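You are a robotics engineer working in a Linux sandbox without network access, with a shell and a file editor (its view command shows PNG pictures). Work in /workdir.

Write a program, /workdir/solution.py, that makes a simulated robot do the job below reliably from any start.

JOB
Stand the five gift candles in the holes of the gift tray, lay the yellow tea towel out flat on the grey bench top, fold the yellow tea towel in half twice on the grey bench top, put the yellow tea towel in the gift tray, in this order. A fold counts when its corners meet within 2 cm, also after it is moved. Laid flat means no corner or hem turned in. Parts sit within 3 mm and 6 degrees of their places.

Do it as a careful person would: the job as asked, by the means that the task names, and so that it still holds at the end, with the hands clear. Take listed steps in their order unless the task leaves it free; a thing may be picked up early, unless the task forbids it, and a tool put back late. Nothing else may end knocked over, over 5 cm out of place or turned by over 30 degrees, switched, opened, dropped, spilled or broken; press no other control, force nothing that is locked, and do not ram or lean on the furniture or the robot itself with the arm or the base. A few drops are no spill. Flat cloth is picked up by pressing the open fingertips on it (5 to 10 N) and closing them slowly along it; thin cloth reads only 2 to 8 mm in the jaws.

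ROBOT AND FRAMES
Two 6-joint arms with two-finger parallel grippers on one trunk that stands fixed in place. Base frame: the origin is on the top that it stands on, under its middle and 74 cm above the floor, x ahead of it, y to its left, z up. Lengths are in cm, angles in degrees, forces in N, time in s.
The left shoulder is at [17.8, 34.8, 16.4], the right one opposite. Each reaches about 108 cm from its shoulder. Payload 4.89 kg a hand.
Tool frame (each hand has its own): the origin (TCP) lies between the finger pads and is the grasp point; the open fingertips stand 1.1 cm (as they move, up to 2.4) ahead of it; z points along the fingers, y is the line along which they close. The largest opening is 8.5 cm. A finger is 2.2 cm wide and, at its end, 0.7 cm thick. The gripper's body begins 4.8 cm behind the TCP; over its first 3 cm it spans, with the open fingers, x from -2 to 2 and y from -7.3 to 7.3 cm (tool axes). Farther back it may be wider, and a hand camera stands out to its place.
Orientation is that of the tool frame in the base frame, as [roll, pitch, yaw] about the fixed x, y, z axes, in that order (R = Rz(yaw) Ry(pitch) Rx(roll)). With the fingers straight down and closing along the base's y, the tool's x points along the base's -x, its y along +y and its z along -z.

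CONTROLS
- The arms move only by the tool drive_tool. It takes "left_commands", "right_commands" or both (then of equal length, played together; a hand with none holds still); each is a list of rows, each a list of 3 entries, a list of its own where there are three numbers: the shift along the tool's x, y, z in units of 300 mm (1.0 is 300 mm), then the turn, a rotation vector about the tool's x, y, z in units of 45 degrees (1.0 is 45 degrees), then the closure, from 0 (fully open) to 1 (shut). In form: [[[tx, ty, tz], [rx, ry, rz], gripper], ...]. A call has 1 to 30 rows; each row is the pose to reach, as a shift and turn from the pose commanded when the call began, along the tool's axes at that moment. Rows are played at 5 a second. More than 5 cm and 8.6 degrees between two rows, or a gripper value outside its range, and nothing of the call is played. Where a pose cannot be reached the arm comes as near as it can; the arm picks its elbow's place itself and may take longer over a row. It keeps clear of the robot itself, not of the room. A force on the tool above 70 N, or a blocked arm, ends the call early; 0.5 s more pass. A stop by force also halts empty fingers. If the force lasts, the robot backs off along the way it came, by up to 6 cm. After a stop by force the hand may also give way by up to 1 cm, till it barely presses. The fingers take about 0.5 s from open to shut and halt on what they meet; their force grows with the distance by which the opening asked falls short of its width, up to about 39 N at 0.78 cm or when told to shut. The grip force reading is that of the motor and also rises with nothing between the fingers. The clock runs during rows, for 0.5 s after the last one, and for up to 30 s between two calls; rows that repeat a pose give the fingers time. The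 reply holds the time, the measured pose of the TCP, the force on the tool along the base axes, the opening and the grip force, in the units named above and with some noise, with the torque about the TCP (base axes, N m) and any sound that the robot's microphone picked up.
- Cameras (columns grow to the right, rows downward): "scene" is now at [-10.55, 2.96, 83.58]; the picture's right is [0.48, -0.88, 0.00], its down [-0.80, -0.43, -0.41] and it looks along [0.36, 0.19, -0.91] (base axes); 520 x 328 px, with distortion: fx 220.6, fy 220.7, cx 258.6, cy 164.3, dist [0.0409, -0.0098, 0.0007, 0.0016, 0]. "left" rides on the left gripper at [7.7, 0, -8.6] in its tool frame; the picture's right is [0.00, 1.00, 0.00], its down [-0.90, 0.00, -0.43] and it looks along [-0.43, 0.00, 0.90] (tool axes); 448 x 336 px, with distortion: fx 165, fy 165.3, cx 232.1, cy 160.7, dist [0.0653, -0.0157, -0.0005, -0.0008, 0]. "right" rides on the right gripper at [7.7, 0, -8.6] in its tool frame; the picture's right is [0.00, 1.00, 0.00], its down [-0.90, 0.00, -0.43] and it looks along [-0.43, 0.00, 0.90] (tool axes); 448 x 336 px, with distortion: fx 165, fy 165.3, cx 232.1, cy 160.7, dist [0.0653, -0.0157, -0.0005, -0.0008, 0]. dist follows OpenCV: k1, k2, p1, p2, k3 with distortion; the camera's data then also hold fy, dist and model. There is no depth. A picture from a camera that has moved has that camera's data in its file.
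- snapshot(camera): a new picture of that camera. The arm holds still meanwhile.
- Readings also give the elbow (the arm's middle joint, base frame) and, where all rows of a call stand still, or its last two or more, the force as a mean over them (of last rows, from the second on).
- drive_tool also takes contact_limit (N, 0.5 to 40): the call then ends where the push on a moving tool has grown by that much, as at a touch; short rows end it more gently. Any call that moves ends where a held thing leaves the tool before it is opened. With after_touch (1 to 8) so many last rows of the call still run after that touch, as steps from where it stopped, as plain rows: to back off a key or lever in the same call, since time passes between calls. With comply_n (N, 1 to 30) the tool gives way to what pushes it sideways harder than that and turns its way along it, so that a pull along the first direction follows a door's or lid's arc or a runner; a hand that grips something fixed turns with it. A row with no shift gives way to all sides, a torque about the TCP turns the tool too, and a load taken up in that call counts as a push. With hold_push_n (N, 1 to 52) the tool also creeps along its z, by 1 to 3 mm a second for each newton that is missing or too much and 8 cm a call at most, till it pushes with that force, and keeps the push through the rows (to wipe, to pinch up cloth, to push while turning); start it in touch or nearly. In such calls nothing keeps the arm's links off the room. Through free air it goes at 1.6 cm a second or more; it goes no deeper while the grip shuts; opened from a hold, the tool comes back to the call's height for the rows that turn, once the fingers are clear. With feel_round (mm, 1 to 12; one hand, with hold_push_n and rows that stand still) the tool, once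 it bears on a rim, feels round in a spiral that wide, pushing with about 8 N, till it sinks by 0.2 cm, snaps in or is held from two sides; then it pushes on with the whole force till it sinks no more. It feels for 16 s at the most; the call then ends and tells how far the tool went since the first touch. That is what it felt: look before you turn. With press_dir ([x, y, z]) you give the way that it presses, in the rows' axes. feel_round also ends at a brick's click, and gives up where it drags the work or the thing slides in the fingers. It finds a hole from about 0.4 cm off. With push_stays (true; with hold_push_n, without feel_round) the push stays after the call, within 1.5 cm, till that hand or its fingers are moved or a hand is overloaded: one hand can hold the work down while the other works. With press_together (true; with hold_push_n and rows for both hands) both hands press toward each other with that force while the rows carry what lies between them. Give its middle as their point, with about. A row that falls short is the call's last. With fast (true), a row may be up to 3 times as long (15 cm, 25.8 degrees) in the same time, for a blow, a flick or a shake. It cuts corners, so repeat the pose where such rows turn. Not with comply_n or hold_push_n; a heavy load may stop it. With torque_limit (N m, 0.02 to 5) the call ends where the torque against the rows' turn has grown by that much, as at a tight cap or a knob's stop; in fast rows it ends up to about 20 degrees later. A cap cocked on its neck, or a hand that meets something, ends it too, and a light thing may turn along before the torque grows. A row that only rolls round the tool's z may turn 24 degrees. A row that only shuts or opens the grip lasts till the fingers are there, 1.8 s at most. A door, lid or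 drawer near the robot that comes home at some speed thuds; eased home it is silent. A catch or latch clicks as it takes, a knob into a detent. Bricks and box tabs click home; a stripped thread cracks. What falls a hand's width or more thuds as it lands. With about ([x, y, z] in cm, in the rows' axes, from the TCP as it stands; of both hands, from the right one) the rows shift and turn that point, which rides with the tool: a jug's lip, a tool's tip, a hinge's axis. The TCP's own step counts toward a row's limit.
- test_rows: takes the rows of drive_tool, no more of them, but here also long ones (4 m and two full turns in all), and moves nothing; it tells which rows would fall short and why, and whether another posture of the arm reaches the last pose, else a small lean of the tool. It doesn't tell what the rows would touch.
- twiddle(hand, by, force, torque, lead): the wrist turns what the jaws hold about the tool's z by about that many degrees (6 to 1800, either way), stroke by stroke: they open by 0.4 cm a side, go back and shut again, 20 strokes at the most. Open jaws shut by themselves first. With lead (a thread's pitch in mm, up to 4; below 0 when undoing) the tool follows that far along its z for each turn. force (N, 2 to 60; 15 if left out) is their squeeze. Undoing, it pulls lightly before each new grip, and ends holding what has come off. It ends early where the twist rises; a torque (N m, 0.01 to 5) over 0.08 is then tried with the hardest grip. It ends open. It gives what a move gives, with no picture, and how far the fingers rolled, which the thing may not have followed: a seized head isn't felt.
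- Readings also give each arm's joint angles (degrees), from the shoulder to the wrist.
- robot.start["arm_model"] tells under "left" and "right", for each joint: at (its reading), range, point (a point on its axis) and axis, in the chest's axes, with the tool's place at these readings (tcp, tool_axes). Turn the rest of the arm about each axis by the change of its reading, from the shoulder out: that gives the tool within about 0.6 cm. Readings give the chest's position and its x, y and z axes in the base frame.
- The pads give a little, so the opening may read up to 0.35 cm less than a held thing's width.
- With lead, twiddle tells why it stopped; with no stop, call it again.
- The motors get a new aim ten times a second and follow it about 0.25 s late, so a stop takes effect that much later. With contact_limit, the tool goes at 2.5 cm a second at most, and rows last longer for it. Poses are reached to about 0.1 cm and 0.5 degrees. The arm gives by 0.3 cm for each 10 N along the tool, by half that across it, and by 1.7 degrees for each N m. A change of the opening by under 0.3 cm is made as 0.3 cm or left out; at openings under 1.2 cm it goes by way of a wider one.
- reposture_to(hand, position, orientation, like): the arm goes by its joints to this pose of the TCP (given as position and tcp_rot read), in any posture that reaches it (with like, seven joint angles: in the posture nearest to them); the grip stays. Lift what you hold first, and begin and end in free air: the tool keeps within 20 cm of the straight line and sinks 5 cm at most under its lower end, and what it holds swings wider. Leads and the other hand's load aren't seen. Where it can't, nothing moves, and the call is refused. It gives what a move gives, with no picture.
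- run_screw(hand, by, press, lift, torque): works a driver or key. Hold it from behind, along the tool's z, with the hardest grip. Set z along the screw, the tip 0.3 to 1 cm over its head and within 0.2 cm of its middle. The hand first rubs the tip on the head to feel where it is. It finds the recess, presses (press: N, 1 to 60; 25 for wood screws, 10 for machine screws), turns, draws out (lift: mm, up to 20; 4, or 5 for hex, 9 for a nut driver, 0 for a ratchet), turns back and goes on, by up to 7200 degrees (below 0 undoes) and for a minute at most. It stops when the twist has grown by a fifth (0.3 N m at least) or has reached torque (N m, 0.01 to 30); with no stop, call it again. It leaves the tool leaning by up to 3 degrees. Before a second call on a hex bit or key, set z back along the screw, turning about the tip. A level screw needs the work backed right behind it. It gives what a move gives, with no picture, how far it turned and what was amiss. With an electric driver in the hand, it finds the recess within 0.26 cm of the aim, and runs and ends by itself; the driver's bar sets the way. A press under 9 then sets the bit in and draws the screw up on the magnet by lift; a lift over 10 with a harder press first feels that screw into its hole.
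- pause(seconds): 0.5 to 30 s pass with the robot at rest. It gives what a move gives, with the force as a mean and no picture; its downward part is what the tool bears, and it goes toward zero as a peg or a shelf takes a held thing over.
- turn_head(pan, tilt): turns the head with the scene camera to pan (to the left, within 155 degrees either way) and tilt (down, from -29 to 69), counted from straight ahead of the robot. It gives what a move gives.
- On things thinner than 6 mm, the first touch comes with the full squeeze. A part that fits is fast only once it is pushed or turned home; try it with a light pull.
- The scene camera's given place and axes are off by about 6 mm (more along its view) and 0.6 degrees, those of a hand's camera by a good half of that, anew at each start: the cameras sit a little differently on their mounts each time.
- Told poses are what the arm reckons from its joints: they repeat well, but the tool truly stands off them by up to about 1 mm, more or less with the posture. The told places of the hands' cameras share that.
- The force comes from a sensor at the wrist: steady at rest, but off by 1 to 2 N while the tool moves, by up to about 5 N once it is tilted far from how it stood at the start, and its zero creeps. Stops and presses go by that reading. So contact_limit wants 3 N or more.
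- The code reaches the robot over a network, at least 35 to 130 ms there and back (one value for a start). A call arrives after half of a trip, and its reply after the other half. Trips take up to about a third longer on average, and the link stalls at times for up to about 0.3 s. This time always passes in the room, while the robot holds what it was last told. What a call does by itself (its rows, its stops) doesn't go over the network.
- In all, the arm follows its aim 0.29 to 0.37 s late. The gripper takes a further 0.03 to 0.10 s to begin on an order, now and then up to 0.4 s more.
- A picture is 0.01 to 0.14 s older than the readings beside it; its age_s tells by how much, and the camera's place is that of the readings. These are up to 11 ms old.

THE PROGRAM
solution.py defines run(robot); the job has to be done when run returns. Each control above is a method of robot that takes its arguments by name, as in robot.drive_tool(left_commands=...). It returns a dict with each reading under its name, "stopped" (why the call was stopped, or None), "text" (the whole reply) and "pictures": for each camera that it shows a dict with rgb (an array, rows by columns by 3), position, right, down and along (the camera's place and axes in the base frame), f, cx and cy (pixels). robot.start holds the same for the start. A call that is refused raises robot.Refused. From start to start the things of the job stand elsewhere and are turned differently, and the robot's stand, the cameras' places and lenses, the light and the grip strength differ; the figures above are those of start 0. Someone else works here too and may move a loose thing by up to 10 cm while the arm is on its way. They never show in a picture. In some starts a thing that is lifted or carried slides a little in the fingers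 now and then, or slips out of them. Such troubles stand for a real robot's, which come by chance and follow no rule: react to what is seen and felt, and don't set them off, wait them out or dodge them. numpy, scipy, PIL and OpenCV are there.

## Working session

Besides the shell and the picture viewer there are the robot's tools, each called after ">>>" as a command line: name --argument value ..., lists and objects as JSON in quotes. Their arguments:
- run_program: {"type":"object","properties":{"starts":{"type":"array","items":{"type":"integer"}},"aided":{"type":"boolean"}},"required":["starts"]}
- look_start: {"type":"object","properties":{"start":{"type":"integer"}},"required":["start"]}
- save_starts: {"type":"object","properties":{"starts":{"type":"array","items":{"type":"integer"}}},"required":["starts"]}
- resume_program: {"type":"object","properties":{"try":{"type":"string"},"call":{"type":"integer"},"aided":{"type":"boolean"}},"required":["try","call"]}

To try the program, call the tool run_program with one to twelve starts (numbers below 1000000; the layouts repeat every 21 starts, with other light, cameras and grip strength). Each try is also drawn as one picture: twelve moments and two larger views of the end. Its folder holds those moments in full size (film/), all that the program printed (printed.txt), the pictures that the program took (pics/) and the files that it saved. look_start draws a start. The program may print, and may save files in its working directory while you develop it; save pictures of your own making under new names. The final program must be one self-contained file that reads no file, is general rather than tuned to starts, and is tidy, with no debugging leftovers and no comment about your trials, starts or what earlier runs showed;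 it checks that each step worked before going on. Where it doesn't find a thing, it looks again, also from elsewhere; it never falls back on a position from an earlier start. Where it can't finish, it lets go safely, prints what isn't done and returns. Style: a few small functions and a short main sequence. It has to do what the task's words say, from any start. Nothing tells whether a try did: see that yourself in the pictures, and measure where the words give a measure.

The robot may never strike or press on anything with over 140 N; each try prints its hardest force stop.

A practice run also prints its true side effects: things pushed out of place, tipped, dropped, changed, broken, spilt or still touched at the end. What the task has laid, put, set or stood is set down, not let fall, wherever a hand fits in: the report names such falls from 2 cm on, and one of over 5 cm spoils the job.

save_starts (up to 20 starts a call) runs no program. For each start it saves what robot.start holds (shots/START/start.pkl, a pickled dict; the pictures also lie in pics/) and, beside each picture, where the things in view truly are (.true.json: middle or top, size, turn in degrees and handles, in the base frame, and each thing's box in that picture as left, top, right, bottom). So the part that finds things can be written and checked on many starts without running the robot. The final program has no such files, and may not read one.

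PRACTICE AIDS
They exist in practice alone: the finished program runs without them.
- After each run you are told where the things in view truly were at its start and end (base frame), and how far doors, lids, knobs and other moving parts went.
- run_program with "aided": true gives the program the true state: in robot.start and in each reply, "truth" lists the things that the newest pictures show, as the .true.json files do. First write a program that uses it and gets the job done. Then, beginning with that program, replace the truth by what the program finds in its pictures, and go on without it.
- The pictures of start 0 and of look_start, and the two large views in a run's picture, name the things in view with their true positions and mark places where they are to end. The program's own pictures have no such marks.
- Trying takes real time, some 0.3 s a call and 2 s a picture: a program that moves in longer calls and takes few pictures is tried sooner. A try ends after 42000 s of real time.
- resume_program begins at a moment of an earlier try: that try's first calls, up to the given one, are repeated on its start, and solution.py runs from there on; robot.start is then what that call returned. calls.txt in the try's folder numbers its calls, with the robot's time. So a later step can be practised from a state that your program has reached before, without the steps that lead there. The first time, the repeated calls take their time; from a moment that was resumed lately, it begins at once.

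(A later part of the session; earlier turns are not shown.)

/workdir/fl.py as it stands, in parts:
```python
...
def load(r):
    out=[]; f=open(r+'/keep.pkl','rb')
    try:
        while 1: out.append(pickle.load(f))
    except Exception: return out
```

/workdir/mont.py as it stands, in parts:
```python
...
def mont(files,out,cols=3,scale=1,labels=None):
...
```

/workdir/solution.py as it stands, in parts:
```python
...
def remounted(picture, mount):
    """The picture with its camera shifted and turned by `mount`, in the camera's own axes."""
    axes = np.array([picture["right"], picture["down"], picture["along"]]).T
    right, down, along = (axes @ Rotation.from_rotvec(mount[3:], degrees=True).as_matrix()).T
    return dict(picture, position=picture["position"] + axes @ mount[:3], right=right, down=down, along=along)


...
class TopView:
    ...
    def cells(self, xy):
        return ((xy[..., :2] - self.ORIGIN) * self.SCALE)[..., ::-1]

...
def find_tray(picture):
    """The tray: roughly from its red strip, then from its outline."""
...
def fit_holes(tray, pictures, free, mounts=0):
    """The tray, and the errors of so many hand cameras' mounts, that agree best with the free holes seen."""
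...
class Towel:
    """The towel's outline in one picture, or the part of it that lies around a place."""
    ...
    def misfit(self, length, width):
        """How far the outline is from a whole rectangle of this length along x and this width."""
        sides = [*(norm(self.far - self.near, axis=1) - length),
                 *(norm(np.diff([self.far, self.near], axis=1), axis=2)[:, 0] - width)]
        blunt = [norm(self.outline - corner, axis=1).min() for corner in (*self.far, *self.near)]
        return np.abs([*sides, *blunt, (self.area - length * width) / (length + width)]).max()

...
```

View /workdir/runs/059_start206/film.png

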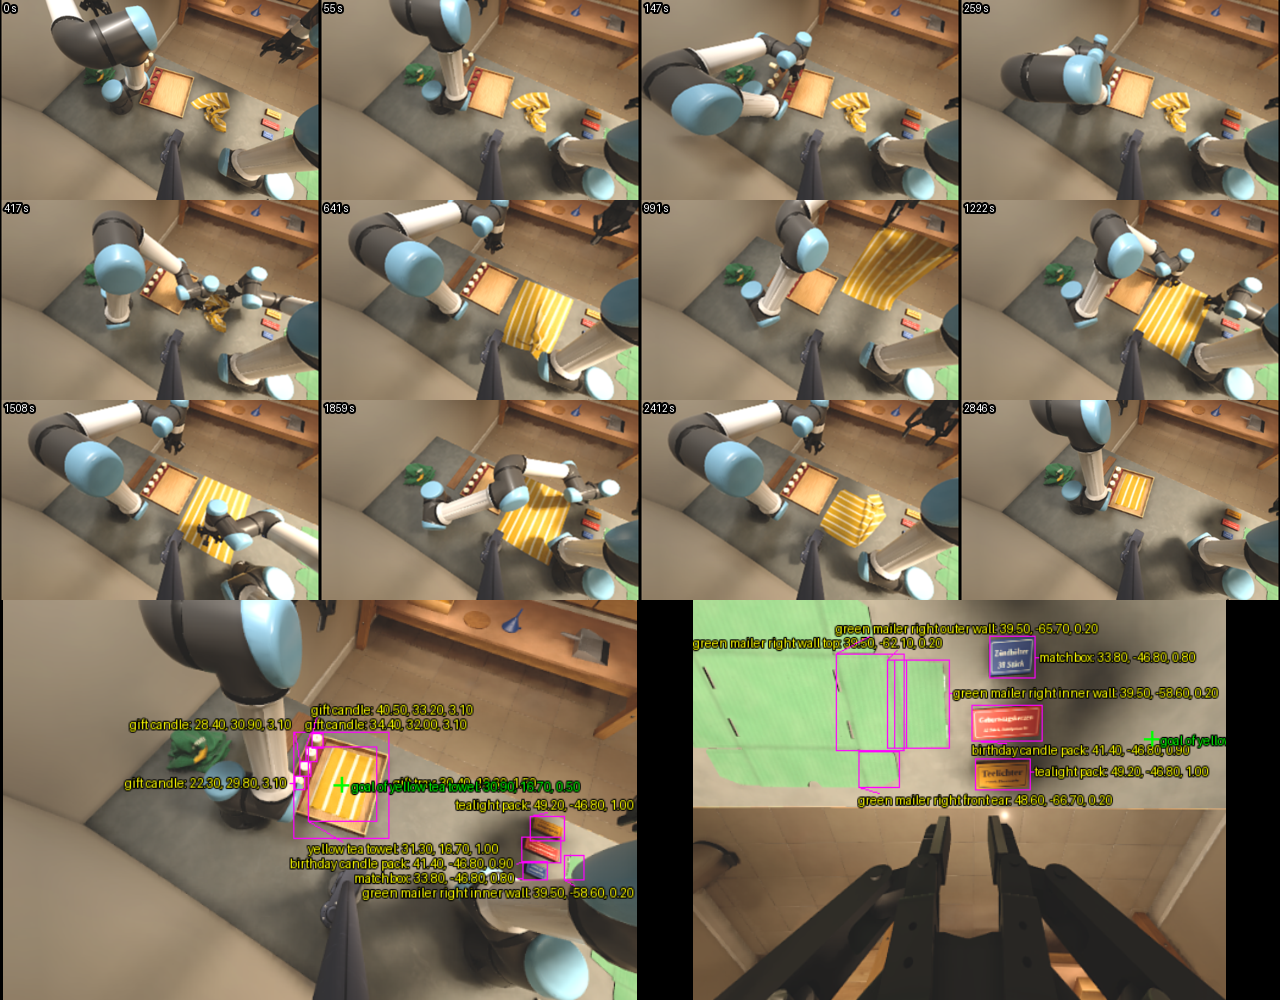

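View /workdir/runs/059_start211/film.png

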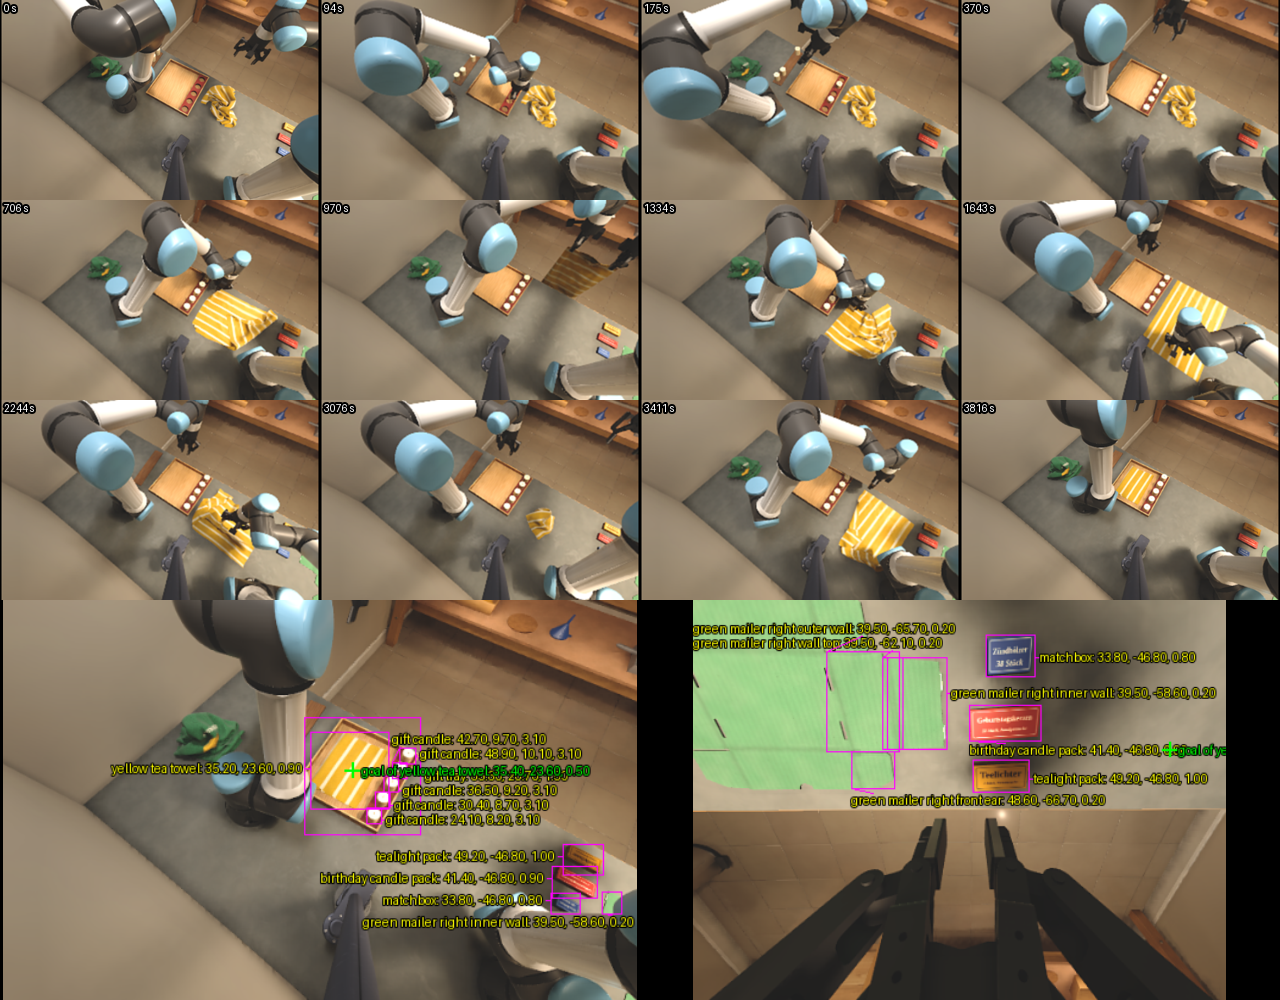

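```bash
cd /workdir && ls runs/059_start206/pics | head -12; cat runs/059_start206/pics/003*.json | head -c 1500; echo; cat mont.py; for r in runs/059_*; do echo $r $(grep -c snapshot $r/calls.txt) $(ls $r/pics/*.png | wc -l); done
```

```text
000_left.json
000_left.png
000_right.json
000_right.png
000_scene.json
000_scene.png
004_left.json
004_left.png
006_left.json
006_left.png
009_left.json
009_left.png

import sys,cv2,numpy as np
def mont(files,out,cols=3,scale=1,labels=None):
    ims=[cv2.imread(f) if isinstance(f,str) else f for f in files]
    h=max(i.shape[0] for i in ims);w=max(i.shape[1] for i in ims)
    rows=(len(ims)+cols-1)//cols
    M=np.zeros((rows*h,cols*w,3),np.uint8)
    for k,i in enumerate(ims):
        i=i.copy()
        if labels: cv2.putText(i,str(labels[k]),(3,14),0,0.5,(255,255,0),1)
        M[k//cols*h:k//cols*h+i.shape[0],k%cols*w:k%cols*w+i.shape[1]]=i
    if scale!=1: M=cv2.resize(M,None,fx=scale,fy=scale,interpolation=cv2.INTER_CUBIC if scale>1 else cv2.INTER_AREA)
    cv2.imwrite(out,M)
if __name__=='__main__':
    f=sys.argv[4:]
    mont(f,sys.argv[1],int(sys.argv[2]),float(sys.argv[3]),['/'.join(x.split('/')[-3::2]) for x in f])
runs/059_start200 86 89
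runs/059_start201 119 122
runs/059_start202 86 89
runs/059_start203 94 97
runs/059_start204 88 91
runs/059_start205 83 86
runs/059_start206 145 148
runs/059_start207 81 84
runs/059_start208 88 91
runs/059_start209 85 88
runs/059_start210 85 88
runs/059_start211 197 200cat: 'runs/059_start206/pics/003*.json': No such file or directory
```

```bash
cd /workdir && cat runs/059_start206/pics/004_left.json; echo; cat > rp.py <<'EOF'
"""rp.py run [first last]: replays the towel surveys of an unaided run -> v/a.png"""
import sys,glob,json,cv2,numpy as np
import importlib.util
from mont import mont
def load_solution(path='solution.py'):
    spec=importlib.util.spec_from_file_location('S',path); S=importlib.util.module_from_spec(spec); spec.loader.exec_module(S); return S
S=load_solution()
def pictures(r):
    calls=[l.split() for l in open(r+'/calls.txt') if 'snapshot' in l]
    fs=sorted((f for f in glob.glob(r+'/pics/*.png') if '/000_' not in f),key=lambda f:int(f.split('/')[-1].split('_')[0]))
    out=[]
    for c,f in zip(calls,fs):
        j=json.load(open(f[:-3]+'json')); j=j.get('camera',j) if isinstance(j.get('camera'),dict) else j
        p={k:(np.array(v) if isinstance(v,list) else v) for k,v in j.items()}
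        p.update(rgb=cv2.imread(f)[:,:,::-1].copy(),hand=f.split('_')[-1][:-4],call=int(c[0]),t=float(c[1]),file=f); out.append(p)
    tray=S.find_tray(out[0]); tray,mount=S.fit_holes(tray,out[:7],range(5),mounts=2)
    return [S.remounted(p,mount[p['hand']]) for p in out]
def is_survey(p): return p['hand']=='right' and abs(p['position'][2]-54)<4 and abs(p['position'][1]-S.LANE)<4
def details(t,L,W):
    n=np.linalg.norm
    sides=[*(n(t.far-t.near,axis=1)-L),*(n(np.diff([t.far,t.near],axis=1),axis=2)[:,0]-W)]
    blunt=[n(t.outline-c,axis=1).min() for c in (*t.far,*t.near)]
    return np.round(sides,1),np.round(blunt,1),round((t.area-L*W)/(L+W),2)
def draw(t,outline=True):
    v=t.view; im=v.rgb.copy()
    if outline: cv2.polylines(im,[np.round(v.cells(t.outline)).astype(np.int32)],True,(0,0,255),1)
    return np.ascontiguousarray(im[370:50:-1,420:130:-1,::-1].clip(0,255).astype(np.uint8))
def kind(t):
    c=[(S.TOWEL_LENGTH,S.TOWEL_WIDTH),(S.TOWEL_LENGTH/2,S.TOWEL_WIDTH),(S.TOWEL_WIDTH,S.TOWEL_LENGTH/2),(S.TOWEL_WIDTH/2,S.TOWEL_LENGTH/2)]
    m=[t.misfit(*x) for x in c]; k=int(np.argmin(m)); return k,m[k],c[k]
if __name__=='__main__':
    r=glob.glob('runs/'+sys.argv[1])[0]; a,b=map(int,sys.argv[2:4]) if len(sys.argv)>3 else (0,9999)
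    ims=[];ls=[]
    for p in pictures(r):
        if is_survey(p) and a<=p['call']<=b:
            try: t=S.Towel(p,S.find_tray(p))
            except S.Failed as e: print(p['call'],e); continue
            k,m,c=kind(t)
            print(p['call'],p['t'],'area',round(t.area),'kind',k,round(m,2),*(details(t,*c) if m<3 else []),'far',t.far.round(1).tolist())
            ims.append(draw(t)); ls.append(f"{p['call']} k{k} {m:.1f}")
    mont(ims,'v/a.png',int(sys.argv[4]) if len(sys.argv)>4 else 7,float(sys.argv[5]) if len(sys.argv)>5 else 0.7,ls)
EOF
python3 rp.py 059_start206 150 1200 8 0.7
```

```text
{"position": [45.56, 19.99, 44.07], "right": [0.0032, 1.0, -0.0033], "down": [1.0, -0.0032, 0.0085], "along": [0.0085, -0.0033, -1.0], "f": 165.0, "cx": 232.1, "cy": 160.7, "fy": 165.3, "dist": [0.0653, -0.0157, -0.0005, -0.0008, 0], "model": "radial", "age_s": 0.045}
164 386.3 area 429 kind 3 11.48 far [[50.1, -19.3], [23.5, -25.7]]
189 449.4 area 1119 kind 2 5.1 far [[56.2, -1.1], [56.0, -30.5]]
198 471.6 area 1438 kind 0 5.79 far [[54.5, -1.1], [58.1, -29.4]]
223 536.9 area 1064 kind 2 5.63 far [[50.6, -4.2], [51.8, -34.4]]
248 601.9 area 1355 kind 2 10.4 far [[56.4, 0.7], [55.9, -34.3]]
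257 623.9 area 1558 kind 0 5.88 far [[53.0, 0.0], [54.4, -36.3]]
263 640.9 area 1578 kind 0 5.85 far [[53.0, 0.0], [54.6, -36.7]]
288 708.0 area 1158 kind 2 6.8 far [[50.7, 0.6], [59.4, -25.4]]
297 727.7 area 1015 kind 2 5.13 far [[44.7, 1.1], [52.3, -22.7]]
322 796.5 area 1418 kind 0 10.72 far [[56.6, -0.3], [55.7, -37.3]]
331 817.8 area 1763 kind 0 1.37 [0.3 1.  0.2 0.6] [0.3 0.3 0.4 1.4] 0.86 far [[57.8, -0.8], [57.6, -35.3]]
340 837.8 area 1795 kind 0 2.7 [ 0.3 -0.9  2.7  2.2] [0.4 0.2 0.5 1.9] 1.25 far [[57.2, -0.9], [55.0, -37.8]]
349 857.0 area 1756 kind 0 2.28 [0.3 0.3 2.3 0.3] [0.2 0.7 0.5 1.2] 0.77 far [[56.7, -1.1], [54.5, -37.7]]
355 874.1 area 1773 kind 0 2.63 [0.3 0.4 2.6 0.3] [0.1 0.4 0.4 1.2] 0.99 far [[56.7, -1.1], [54.6, -38.0]]
369 910.8 area 1690 kind 0 2.14 [ 0.5 -2.1  1.   1.2] [0.4 1.3 0.5 1.3] -0.02 far [[57.3, -1.8], [53.7, -36.9]]
378 929.6 area 1789 kind 0 2.25 [ 0.2 -0.7  1.1  2.3] [0.1 0.5 0.4 1.8] 1.18 far [[56.7, -1.5], [54.7, -36.8]]
384 948.4 area 1725 kind 0 1.53 [ 0.3 -0.2  1.3  0.6] [0.3 1.1 0.5 1.5] 0.4 far [[56.7, -1.5], [54.3, -37.0]]
387 951.8 area 1712 kind 0 1.23 [ 0.3 -0.   0.9  0.1] [0.3 1.2 0.6 1.2] 0.25 far [[56.7, -1.5], [54.5, -36.6]]
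396 971.8 area 1713 kind 0 1.97 [ 0.2 -0.2 -0.2  2. ] [0.4 0.8 0.6 1.8] 0.27 far [[57.8, -1.3], [56.3, -35.3]]
410 1014.2 area 1309 kind 1 11.95 far [[56.4, 1.8], [55.1, -35.2]]
419 1037.2 area 1798 kind 0 2.33 [ 0.1 -1.1  2.3  1.3] [0.3 0.  0.2 1.4] 1.28 far [[56.2, 1.2], [54.8, -35.4]]
428 1056.8 area 1726 kind 0 2.36 [ 0.3 -0.3  2.4  0.6] [0.3 0.3 0.3 0.9] 0.42 far [[56.0, 1.0], [54.2, -35.6]]
434 1074.2 area 1805 kind 0 2.34 [ 0.2 -0.1  2.3  0.9] [0.3 0.5 0.3 1.1] 1.36 far [[55.9, 1.0], [54.6, -35.7]]
456 1126.0 area 1732 kind 0 2.85 [-0.  -2.9  0.9  1.1] [0.2 0.4 0.2 1.3] 0.5 far [[55.9, 1.0], [52.0, -34.0]]
462 1142.9 area 1737 kind 0 2.78 [ 0.2 -2.8  1.   0.8] [0.3 0.5 0.3 1. ] 0.55 far [[56.1, 1.0], [52.0, -34.1]]
465 1146.4 area 1714 kind 0 2.98 [ 0.3 -3.   1.1  0.8] [0.4 0.4 0.4 1.1] 0.28 far [[56.0, 1.2], [51.8, -34.0]]
475 1171.4 area 1785 kind 0 1.8 [-1.7  1.3 -0.5  0.7] [0.2 0.7 0.3 1.8] 1.12 far [[56.4, 1.1], [58.9, -32.7]]
478 1174.9 area 1771 kind 0 1.77 [-1.8  1.1 -0.6  0.7] [0.2 0.4 0.3 1.8] 0.95 far [[56.4, 1.1], [58.7, -32.5]]
487 1195.3 area 1734 kind 0 2.49 [-0.2 -0.4  2.   2.5] [0.3 1.4 0.3 1.8] 0.51 far [[57.1, 0.8], [55.7, -35.5]]
496 1214.8 area 1825 kind 0 2.51 [0.1 0.2 2.5 0.7] [0.3 0.1 0.3 1.2] 1.61 far [[57.2, 0.7], [54.7, -36.1]]
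505 1235.0 area 1782 kind 0 2.39 [-1.6 -0.2  2.4  2.4] [0.3 1.5 0.4 1.5] 1.09 far [[56.6, 0.6], [56.0, -36.1]]
513 1264.3 area 1728 kind 0 2.54 [-1.7  0.7  0.7  2.5] [0.3 1.1 0.3 1.7] 0.44 far [[56.6, 0.6], [57.1, -34.4]]
522 1284.1 area 1740 kind 0 2.26 [-0.8 -0.2  2.3  1.2] [0.3 0.8 0.4 1.6] 0.58 far [[56.9, 0.3], [54.8, -36.2]]
531 1303.7 area 1809 kind 0 2.57 [ 0.1 -0.3  2.6  2.4] [0.3 0.1 0.4 2.1] 1.42 far [[56.7, 0.7], [54.8, -36.1]]
540 1324.6 area 1789 kind 0 1.57 [-1.3  1.6  0.8  1.2] [0.3 1.  0.3 1.4] 1.17 far [[56.6, 0.6], [58.0, -34.5]]
554 1368.2 area 1316 kind 0 12.35 far [[56.5, 1.1], [55.6, -36.1]]
563 1390.8 area 1809 kind 0 2.52 [0.5 0.  2.5 1.1] [0.3 0.7 0.4 1. ] 1.42 far [[56.7, 0.1], [55.5, -36.7]]
572 1409.6 area 1755 kind 0 2.48 [0.6 0.1 2.5 1.1] [0.4 1.3 0.3 1.3] 0.76 far [[56.3, 0.0], [54.7, -36.7]]
578 1427.5 area 1760 kind 0 2.46 [ 0.6 -0.1  2.5  0.8] [0.4 1.1 0.3 0.9] 0.82 far [[56.3, 0.0], [54.6, -36.7]]
603 1491.0 area 1366 kind 2 9.76 far [[56.6, 3.6], [56.2, -30.8]]
612 1513.2 area 1818 kind 0 2.71 [-0.1  0.3  2.7  1.1] [0.3 0.6 0.3 0.9] 1.52 far [[55.6, 2.2], [55.4, -34.8]]
618 1529.5 area 1810 kind 0 2.71 [-0.1  0.1  2.7  1.1] [0.4 0.4 0.3 1. ] 1.42 far [[55.6, 2.2], [55.2, -34.8]]
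632 1567.0 area 1742 kind 0 0.94 [-0.1  0.9 -0.1  0.9] [0.3 0.  0.2 0.9] 0.61 far [[55.8, 2.2], [56.2, -32.0]]
641 1586.8 area 1769 kind 0 2.71 [ 0.1  0.6  2.7 -0.4] [0.4 0.  0.3 0.6] 0.93 far [[55.6, 2.0], [54.8, -35.0]]
647 1603.3 area 1726 kind 0 2.71 [ 0.1  0.4  2.7 -0.3] [0.4 0.  0.3 0.5] 0.41 far [[55.6, 2.0], [54.6, -35.0]]
678 1681.6 area 1160 kind 2 10.3 far [[53.8, 2.9], [58.4, -31.8]]
687 1701.0 area 1077 kind 1 11.22 far [[47.3, 1.0], [47.6, -35.8]]
712 1767.2 area 1350 kind 0 10.88 far [[56.4, 0.6], [55.8, -36.2]]
721 1789.7 area 1761 kind 0 2.51 [0.3 0.2 2.5 0.6] [0.4 1.3 0.6 1. ] 0.84 far [[56.0, 0.6], [55.6, -36.2]]
730 1808.5 area 1799 kind 0 2.35 [0.3 0.6 2.3 0.2] [0.4 0.2 0.9 1.3] 1.29 far [[55.6, 0.4], [54.8, -36.3]]
736 1827.2 area 1801 kind 0 2.47 [0.3 0.5 2.5 0.6] [0.5 0.1 1.  1.5] 1.31 far [[55.6, 0.5], [54.8, -36.3]]
762 1887.8 area 1732 kind 0 2.34 [ 0.3 -0.2  2.3  0.7] [0.3 0.9 0.2 1. ] 0.49 far [[55.6, 0.6], [54.7, -36.0]]
768 1904.9 area 1732 kind 0 2.35 [ 0.1 -0.   2.3  0.5] [0.3 0.9 0.  1.1] 0.49 far [[55.6, 0.6], [54.7, -36.0]]
799 1983.8 area 1193 kind 2 8.12 far [[50.4, 4.4], [57.0, -27.7]]
808 2003.2 area 1265 kind 2 7.24 far [[44.6, 1.9], [56.9, -23.5]]
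817 2022.7 area 1146 kind 2 8.12 far [[40.2, 1.7], [52.4, -24.4]]
842 2092.7 area 1347 kind 0 11.3 far [[56.4, 1.4], [56.2, -35.7]]
851 2115.4 area 1723 kind 0 2.1 [-0.3 -0.4  2.1  0.9] [0.5 1.2 0.6 1.8] 0.39 far [[55.6, 0.8], [55.7, -35.6]]
860 2135.2 area 1789 kind 0 2.52 [-0.2  0.6  2.5  0.2] [0.4 0.5 0.6 1.2] 1.18 far [[55.2, 0.5], [54.7, -36.3]]
866 2152.7 area 1708 kind 0 2.49 [-0.3 -1.1  2.5 -0.1] [0.4 0.7 0.6 1.2] 0.21 far [[55.2, 0.5], [52.9, -36.2]]
889 2215.8 area 382 kind 2 16.46 far [[51.3, -17.1], [47.8, -24.5]]
922 2300.4 area 853 kind 2 6.19 far [[57.2, -9.1], [51.5, -30.3]]
932 2325.6 area 987 kind 2 15.61 far [[54.2, -10.0], [48.0, -31.2]]
957 2392.4 area 1150 kind 2 7.62 far [[50.8, -1.9], [54.9, -34.0]]
966 2412.1 area 1090 kind 2 6.43 far [[44.4, -0.2], [48.4, -31.0]]
999 2496.2 area 1353 kind 2 9.94 far [[56.3, 4.1], [56.5, -30.5]]
1008 2518.3 area 1703 kind 0 1.86 [-1.1  0.3 -0.3  0.9] [0.3 1.9 0.3 0.8] 0.14 far [[54.3, 3.5], [56.0, -30.4]]
1018 2540.5 area 1707 kind 0 1.59 [-0.5 -0.  -0.3  0.3] [0.4 1.6 0.7 1. ] 0.19 far [[54.1, 3.5], [54.7, -30.5]]
1024 2558.5 area 1724 kind 0 0.93 [-0.7 -0.4 -0.1  0.3] [0.4 0.5 0.6 0.9] 0.4 far [[54.2, 3.5], [54.5, -30.8]]
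1027 2561.8 area 1715 kind 0 0.87 [-0.9 -0.2 -0.1  0.1] [0.4 0.3 0.4 0.7] 0.29 far [[54.2, 3.5], [54.5, -30.7]]
1036 2581.8 area 1814 kind 0 1.85 [-0.5  1.5  0.3  1.8] [0.3 0.5 0.7 1.7] 1.48 far [[57.4, 1.6], [58.0, -32.9]]
1055 2637.2 area 863 kind 1 1.15 [-1.1  0.5  0.6  1.2] [0.3 0.6 0.2 0.1] 0.3 far [[46.9, 2.4], [53.3, -31.9]]
1065 2668.6 area 861 kind 2 1.3 [ 1.3  0.5 -1.2  0.3] [0.3 0.2 0.2 0.5] 0.27 far [[54.0, -1.6], [53.8, -25.0]]
1074 2690.7 area 868 kind 2 1.11 [ 1.1  0.7 -0.8  0.4] [0.2 0.3 0.  0.4] 0.38 far [[57.4, -1.3], [57.8, -25.2]]
1092 2739.1 area 442 kind 3 0.65 [ 0.2  0.4 -0.   0.7] [0.4 0.3 0.3 0.1] 0.45 far [[53.3, -1.9], [51.2, -26.4]]
1095 2742.5 area 441 kind 3 0.64 [ 0.2  0.4 -0.1  0.6] [0.4 0.4 0.3 0.1] 0.44 far [[53.3, -1.9], [51.2, -26.4]]
1104 2763.0 area 459 kind 3 2.41 [0.1 1.1 0.2 2.4] [0.3 0.4 0.2 0. ] 0.86 far [[57.6, -2.0], [58.0, -26.8]]
```

View /workdir/v/a.png

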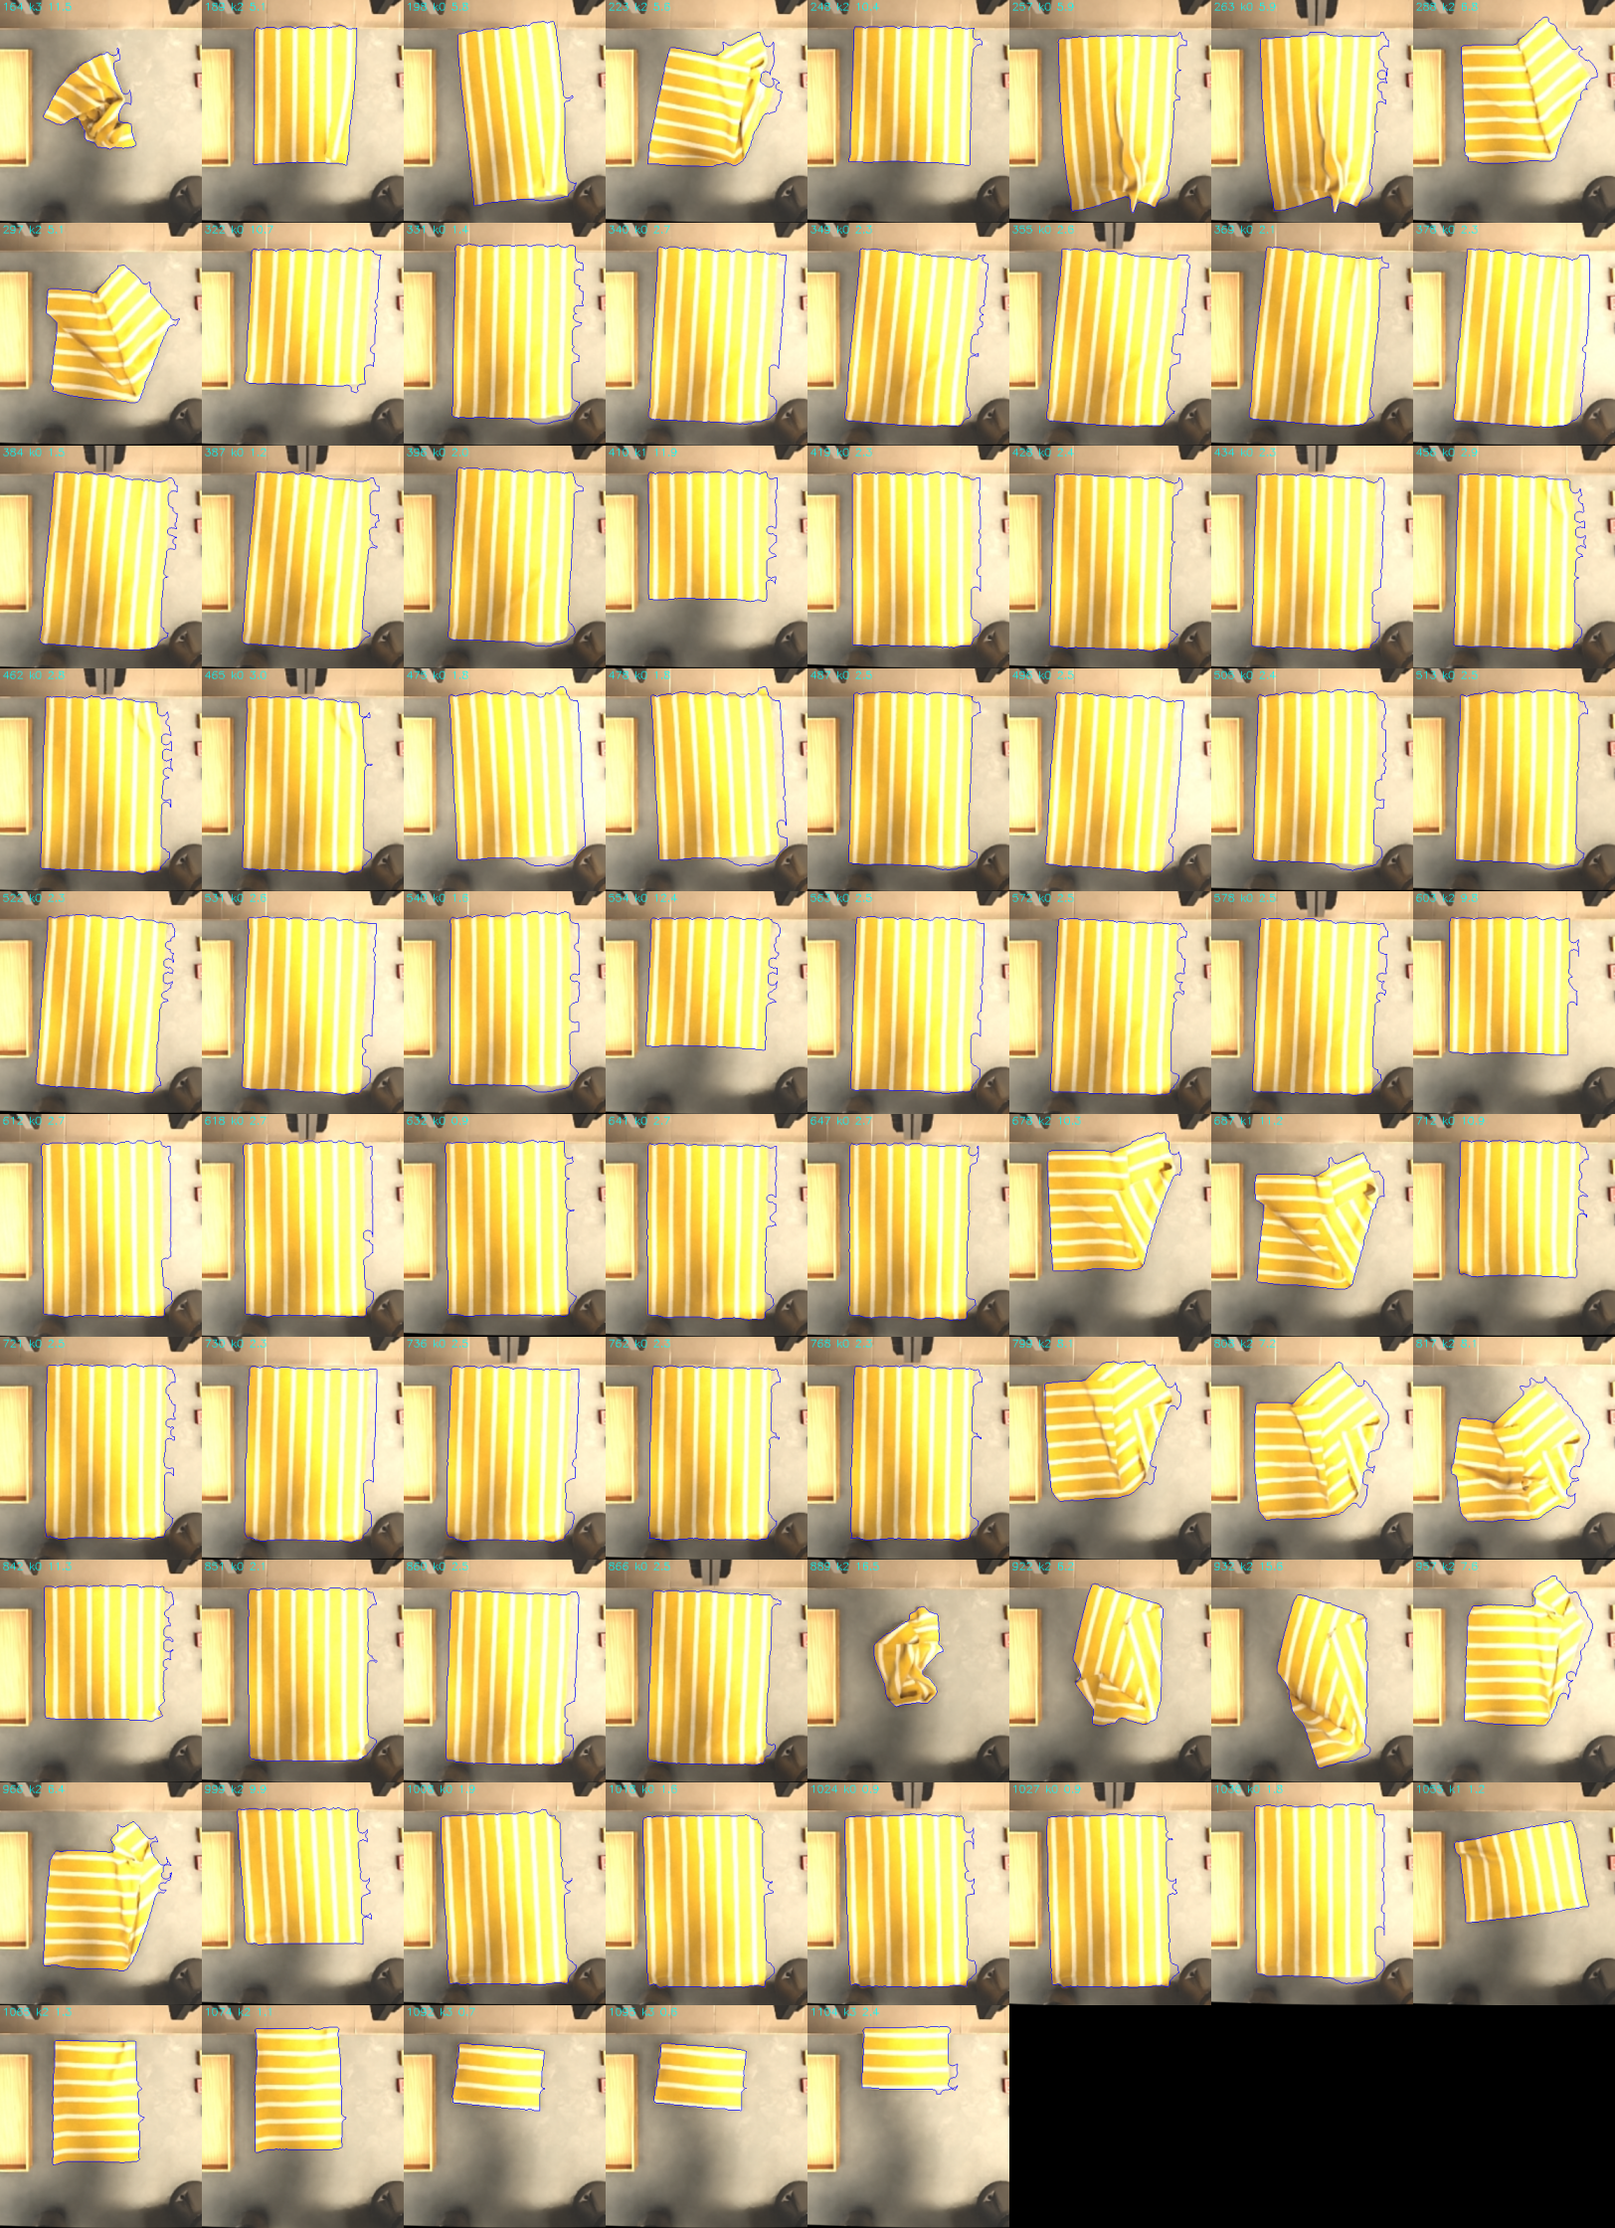

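```bash
cd /workdir && python3 rp.py 059_start211 150 1500 12 0.45 | cut -c1-150
```

```text
167 418.0 area 417 kind 3 6.41 far [[56.2, -7.1], [35.8, -21.4]]
183 460.0 area 324 kind 3 6.56 far [[49.1, -6.1], [39.9, -22.0]]
208 530.5 area 849 kind 1 14.11 far [[44.0, -11.3], [15.4, -40.6]]
233 597.0 area 926 kind 2 8.06 far [[55.4, -0.7], [57.2, -17.7]]
242 619.6 area 1003 kind 2 13.33 far [[46.9, -2.0], [51.8, -17.3]]
267 686.0 area 1175 kind 1 12.5 far [[50.5, 2.0], [53.3, -39.1]]
292 755.8 area 1343 kind 2 9.95 far [[56.4, 1.0], [56.4, -33.6]]
301 779.0 area 1705 kind 0 0.57 [-0.1  0.3 -0.3  0.1] [0.4 0.  0.6 0.4] 0.17 far [[56.0, 0.4], [55.6, -33.6]]
310 799.0 area 1702 kind 0 0.44 [-0.3  0.1 -0.1  0.1] [0.4 0.3 0.4 0.4] 0.13 far [[55.7, 0.3], [55.0, -33.9]]
316 816.1 area 1703 kind 0 0.44 [-0.3  0.1 -0.3 -0.1] [0.4 0.1 0.3 0.4] 0.14 far [[55.7, 0.4], [55.0, -33.7]]
319 819.7 area 1699 kind 0 0.58 [-0.1  0.1 -0.1  0.1] [0.6 0.2 0.6 0.3] 0.1 far [[55.7, 0.3], [55.0, -33.8]]
328 840.0 area 1719 kind 0 0.57 [-0.3  0.5  0.1  0.2] [0.4 0.3 0.6 0.5] 0.33 far [[57.2, 0.6], [57.2, -33.8]]
347 895.8 area 859 kind 1 1.1 [-0.4 -0.   0.1  1.1] [0.5 0.4 0.3 0.3] 0.23 far [[50.7, 1.2], [50.1, -33.3]]
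357 926.7 area 854 kind 2 0.73 [ 0.7  0.7 -0.3 -0.2] [0.4 0.4 0.3 0.5] 0.15 far [[53.6, -0.4], [54.0, -24.8]]
366 949.3 area 862 kind 2 1.08 [ 1.1  0.9 -0.2 -0.2] [0.3 0.6 0.4 0.4] 0.28 far [[57.6, -0.6], [57.6, -25.0]]
384 999.0 area 441 kind 3 0.55 [0.3 0.5 0.2 0.6] [0.4 0.4 0.4 0.2] 0.44 far [[52.2, 0.2], [52.8, -24.6]]
387 1002.6 area 441 kind 3 0.56 [0.3 0.5 0.2 0.6] [0.4 0.4 0.3 0.2] 0.44 far [[52.2, 0.2], [52.8, -24.6]]
396 1023.5 area 440 kind 3 0.51 [0.3 0.5 0.2 0.4] [0.4 0.3 0.3 0.3] 0.42 far [[57.7, 0.3], [57.4, -24.5]]
431 1122.0 area 251 kind 2 21.24 far [[45.5, -4.8], [47.5, -7.5]]
456 1192.4 area 733 kind 2 13.19 far [[35.1, 5.1], [56.5, -9.3]]
465 1213.8 area 742 kind 2 13.8 far [[27.6, 1.8], [49.6, -12.2]]
490 1279.2 area 1110 kind 2 8.1 far [[50.4, 2.5], [58.4, -29.2]]
499 1299.9 area 973 kind 2 7.12 far [[43.6, -1.4], [55.5, -26.2]]
508 1320.2 area 907 kind 2 8.6 far [[37.5, -1.9], [50.7, -23.8]]
533 1391.3 area 1309 kind 2 9.96 far [[56.4, 3.8], [56.7, -30.8]]
542 1414.8 area 1691 kind 0 1.39 [-1.4 -0.1 -0.6  0.3] [0.3 0.2 1.3 0.6] -0.0 far [[55.4, 2.3], [55.7, -31.4]]
548 1431.6 area 1690 kind 0 1.57 [-1.6 -0.2 -0.7  0.5] [0.2 0.2 1.3 0.7] -0.01 far [[55.2, 2.3], [55.6, -31.4]]
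551 1435.1 area 1689 kind 0 2.45 [ 0.3 -0.3 -0.7  0.2] [0.3 0.2 2.4 0.5] -0.02 far [[55.3, 2.3], [55.6, -31.4]]
560 1455.5 area 1704 kind 0 1.01 [ 0.3  0.1 -0.3 -0.3] [0.4 0.3 1.  0.3] 0.16 far [[57.4, 1.8], [57.4, -32.2]]
574 1498.3 area 1276 kind 2 9.96 far [[56.4, 1.2], [56.6, -33.4]]
583 1521.5 area 1695 kind 0 1.0 [-0.7  0.5 -0.5  0.1] [0.9 0.  0.2 1. ] 0.05 far [[55.1, 0.8], [55.8, -33.0]]
592 1541.3 area 1691 kind 0 1.13 [-0.3  0.3 -0.5  0.1] [1.1 0.2 0.3 1. ] 0.0 far [[54.8, 0.8], [55.0, -33.0]]
598 1558.2 area 1692 kind 0 1.01 [-0.1  0.3 -0.3  0.1] [0.6 0.2 0.3 1. ] 0.02 far [[55.0, 1.0], [55.0, -33.0]]
601 1561.7 area 1695 kind 0 1.01 [-0.1  0.3 -0.5  0.1] [0.6 0.  0.3 1. ] 0.05 far [[55.0, 1.0], [55.0, -32.8]]
610 1582.5 area 1706 kind 0 0.72 [ 0.1  0.5 -0.3  0.1] [0.6 0.2 0.3 0.7] 0.18 far [[57.4, 1.0], [57.4, -33.0]]
624 1625.3 area 1266 kind 2 9.96 far [[56.4, 2.2], [56.6, -32.4]]
633 1648.5 area 1710 kind 0 0.55 [ 0.5  0.1 -0.3  0.3] [0.3 0.3 0.5 0.5] 0.23 far [[55.8, 2.1], [56.2, -31.9]]
639 1665.2 area 1710 kind 0 0.59 [ 0.5  0.1 -0.3  0.2] [0.3 0.2 0.5 0.6] 0.23 far [[55.8, 2.0], [56.1, -31.9]]
642 1668.7 area 1712 kind 0 0.71 [ 0.5  0.3 -0.3  0.4] [0.3 0.1 0.5 0.7] 0.25 far [[55.8, 2.0], [56.2, -31.9]]
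651 1688.1 area 1703 kind 0 0.72 [ 0.5  0.1 -0.3 -0.1] [0.4 0.3 0.3 0.7] 0.15 far [[55.6, 1.8], [55.4, -32.2]]
660 1707.7 area 1721 kind 0 0.51 [0.5 0.1 0.1 0.3] [0.3 0.4 0.3 0.5] 0.35 far [[57.4, 1.6], [57.2, -32.8]]
679 1763.4 area 905 kind 1 1.27 [0.9 1.  0.4 1.3] [0.7 0.2 0.2 0.2] 1.01 far [[52.3, 2.3], [53.2, -32.4]]
689 1795.8 area 901 kind 2 1.28 [1.3 0.3 1.  0.6] [0.6 0.6 0.  0.1] 0.94 far [[53.8, 0.0], [53.9, -25.6]]
698 1816.6 area 911 kind 2 1.47 [1.5 0.7 0.9 1.2] [0.4 0.6 0.3 0.2] 1.11 far [[57.6, 0.0], [57.6, -25.6]]
716 1866.3 area 478 kind 3 2.36 [0.6 0.1 1.7 2.4] [0.5 0.3 0.4 0.2] 1.32 far [[51.7, 1.0], [52.0, -25.4]]
726 1883.9 area 476 kind 3 2.53 [0.5 0.2 1.7 2.5] [0.4 0.2 0.4 0.3] 1.28 far [[51.6, 1.0], [52.0, -25.4]]
751 1948.1 area 1011 kind 2 7.45 far [[52.5, 4.2], [51.4, -27.9]]
760 1969.2 area 910 kind 2 9.31 far [[43.8, 4.0], [45.7, -29.9]]
785 2033.0 area 948 kind 2 4.62 far [[57.0, -2.8], [51.1, -31.5]]
794 2053.1 area 937 kind 2 5.14 far [[52.9, -2.4], [44.3, -29.6]]
803 2073.2 area 939 kind 2 5.37 far [[46.0, -2.4], [38.0, -29.4]]
828 2143.7 area 986 kind 2 4.54 far [[56.2, -11.4], [51.4, -37.3]]
837 2163.8 area 980 kind 2 7.9 far [[47.2, -2.7], [47.7, -35.2]]
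862 2229.7 area 1277 kind 1 10.63 far [[54.6, 2.7], [49.8, -35.4]]
871 2249.6 area 1112 kind 1 9.02 far [[50.0, -1.9], [43.7, -34.8]]
896 2315.9 area 1163 kind 2 5.39 far [[56.5, -5.2], [51.6, -34.1]]
905 2335.8 area 1019 kind 2 5.05 far [[51.0, -7.4], [46.6, -31.3]]
930 2401.7 area 1081 kind 2 8.69 far [[54.3, 2.2], [51.2, -31.0]]
939 2421.6 area 931 kind 2 6.26 far [[59.0, -6.6], [44.4, -31.3]]
949 2444.1 area 814 kind 2 7.8 far [[51.5, -5.5], [38.7, -30.1]]
974 2511.4 area 1242 kind 2 10.05 far [[57.2, 8.2], [56.7, -25.8]]
983 2533.9 area 1390 kind 0 9.27 far [[48.6, 3.5], [51.2, -26.5]]
1008 2598.9 area 1342 kind 2 9.4 far [[56.2, 0.4], [56.6, -33.7]]
1017 2621.3 area 1678 kind 0 0.88 [ 0.3 -0.5 -0.5 -0.8] [0.4 0.2 0.  0.9] -0.15 far [[55.4, -0.1], [55.4, -33.9]]
1023 2639.8 area 1694 kind 0 1.25 [ 0.6 -0.4 -0.3 -0.2] [0.4 0.4 0.1 1.3] 0.04 far [[55.6, -0.1], [55.4, -34.0]]
1026 2643.4 area 1684 kind 0 1.02 [ 0.4 -0.4 -0.3 -0.5] [0.4 0.4 0.  1. ] -0.08 far [[55.5, -0.1], [55.4, -34.1]]
1035 2664.3 area 1701 kind 0 1.0 [ 0.5  0.2 -0.1 -0.3] [0.4 0.4 0.1 1. ] 0.11 far [[57.5, 0.1], [57.2, -34.1]]
1049 2707.1 area 1269 kind 2 9.76 far [[56.3, 2.0], [56.4, -32.4]]
1058 2730.3 area 1689 kind 0 0.88 [-0.3 -0.  -0.5 -0.3] [0.2 0.9 0.3 0.5] -0.02 far [[55.8, 2.3], [56.1, -31.6]]
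1067 2749.5 area 1688 kind 0 1.0 [-0.5 -0.4 -0.3  0.1] [0.3 1.  0.3 0.6] -0.03 far [[54.9, 2.3], [55.1, -31.7]]
1073 2766.2 area 1692 kind 0 0.58 [-0.5 -0.3 -0.5 -0.1] [0.2 0.4 0.3 0.6] 0.01 far [[55.0, 2.1], [55.2, -31.8]]
1076 2769.8 area 1691 kind 0 0.46 [-0.5 -0.3 -0.3  0.1] [0.3 0.4 0.3 0.4] 0.0 far [[55.0, 2.3], [55.2, -31.8]]
1085 2790.4 area 1697 kind 0 0.68 [-0.7  0.1 -0.1  0.1] [0.3 0.6 0.3 0.5] 0.07 far [[56.4, 1.6], [57.4, -32.6]]
1104 2847.1 area 856 kind 1 0.72 [ 0.1 -0.1  0.1  0.7] [0.4 0.3 0.3 0.2] 0.17 far [[49.4, 2.7], [51.7, -31.6]]
1114 2878.8 area 853 kind 2 0.92 [ 0.9  0.3 -0.  -0.4] [0.4 0.3 0.3 0.3] 0.13 far [[53.8, -0.6], [53.8, -25.2]]
1123 2899.4 area 864 kind 2 0.9 [ 0.9  0.7 -0.  -0. ] [0.3 0.2 0.4 0.4] 0.31 far [[57.4, -0.8], [57.4, -25.4]]
1144 2950.7 area 439 kind 3 0.46 [ 0.5  0.3 -0.   0.4] [0.3 0.3 0.3 0.3] 0.39 far [[51.8, -0.2], [51.6, -24.9]]
1147 2954.3 area 438 kind 3 0.45 [ 0.5  0.3 -0.   0.4] [0.4 0.3 0.3 0.3] 0.38 far [[51.8, -0.2], [51.6, -24.8]]
1156 2975.2 area 437 kind 3 0.46 [0.3 0.5 0.1 0.2] [0.2 0.3 0.3 0.2] 0.35 far [[57.4, -0.2], [57.6, -25.0]]
1191 3075.7 area 200 kind 3 14.77 far [[39.6, -9.6], [36.6, -19.0]]
1208 3121.9 area 219 kind 3 9.27 far [[27.3, -3.2], [34.2, -18.7]]
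1238 3195.7 area 288 kind 2 19.12 far [[35.5, -6.1], [43.9, -20.0]]
1255 3242.7 area 303 kind 3 7.12 far [[54.8, -8.3], [42.7, -20.9]]
1281 3314.6 area 522 kind 1 12.67 far [[36.7, -7.0], [27.8, -36.5]]
1306 3381.3 area 1124 kind 2 7.56 far [[58.9, -7.3], [55.5, -38.3]]
1315 3403.7 area 1226 kind 2 10.57 far [[51.5, -5.1], [47.5, -38.7]]
1341 3470.3 area 1343 kind 2 9.95 far [[56.2, 1.0], [56.4, -33.2]]
1350 3492.6 area 1695 kind 0 1.01 [ 0.3  0.3 -0.7  0.5] [0.4 1.  0.2 0.4] 0.05 far [[56.0, 1.2], [55.4, -32.4]]
1356 3510.3 area 1699 kind 0 0.7 [ 0.3  0.5 -0.7  0.3] [0.4 0.6 0.  0.4] 0.1 far [[56.0, 1.2], [55.6, -32.4]]
1359 3513.8 area 1700 kind 0 0.7 [ 0.3  0.5 -0.7  0.3] [0.4 0.6 0.2 0.3] 0.1 far [[56.0, 1.2], [55.6, -32.4]]
1368 3533.4 area 1709 kind 0 0.73 [ 0.3  0.7 -0.7  0.7] [0.3 0.4 0.  0.4] 0.21 far [[57.2, 1.2], [57.4, -32.4]]
1390 3592.1 area 863 kind 1 0.69 [0.1 0.  0.2 0.7] [0.3 0.1 0.2 0.2] 0.3 far [[45.6, 3.7], [48.1, -30.7]]
1401 3627.4 area 860 kind 2 1.27 [ 1.3  0.5 -0.2 -0.6] [0.4 0.2 0.4 0.3] 0.24 far [[53.8, -0.5], [54.1, -25.0]]
1410 3650.6 area 864 kind 2 1.1 [ 1.1  0.3 -0.2 -0. ] [0.3 0.  0.4 0.2] 0.31 far [[57.4, -0.8], [57.2, -25.2]]
1431 3702.1 area 443 kind 3 0.53 [0.5 0.3 0.2 0.5] [0.5 0.3 0.3 0.5] 0.49 far [[50.5, -0.6], [49.7, -25.5]]
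1434 3705.7 area 443 kind 3 0.56 [0.5 0.3 0.2 0.6] [0.5 0.3 0.3 0.6] 0.48 far [[50.5, -0.6], [49.7, -25.5]]
1444 3731.7 area 442 kind 3 0.47 [0.3 0.5 0.4 0.3] [0.2 0.3 0.3 0.4] 0.46 far [[57.5, -0.6], [57.6, -25.7]]
```

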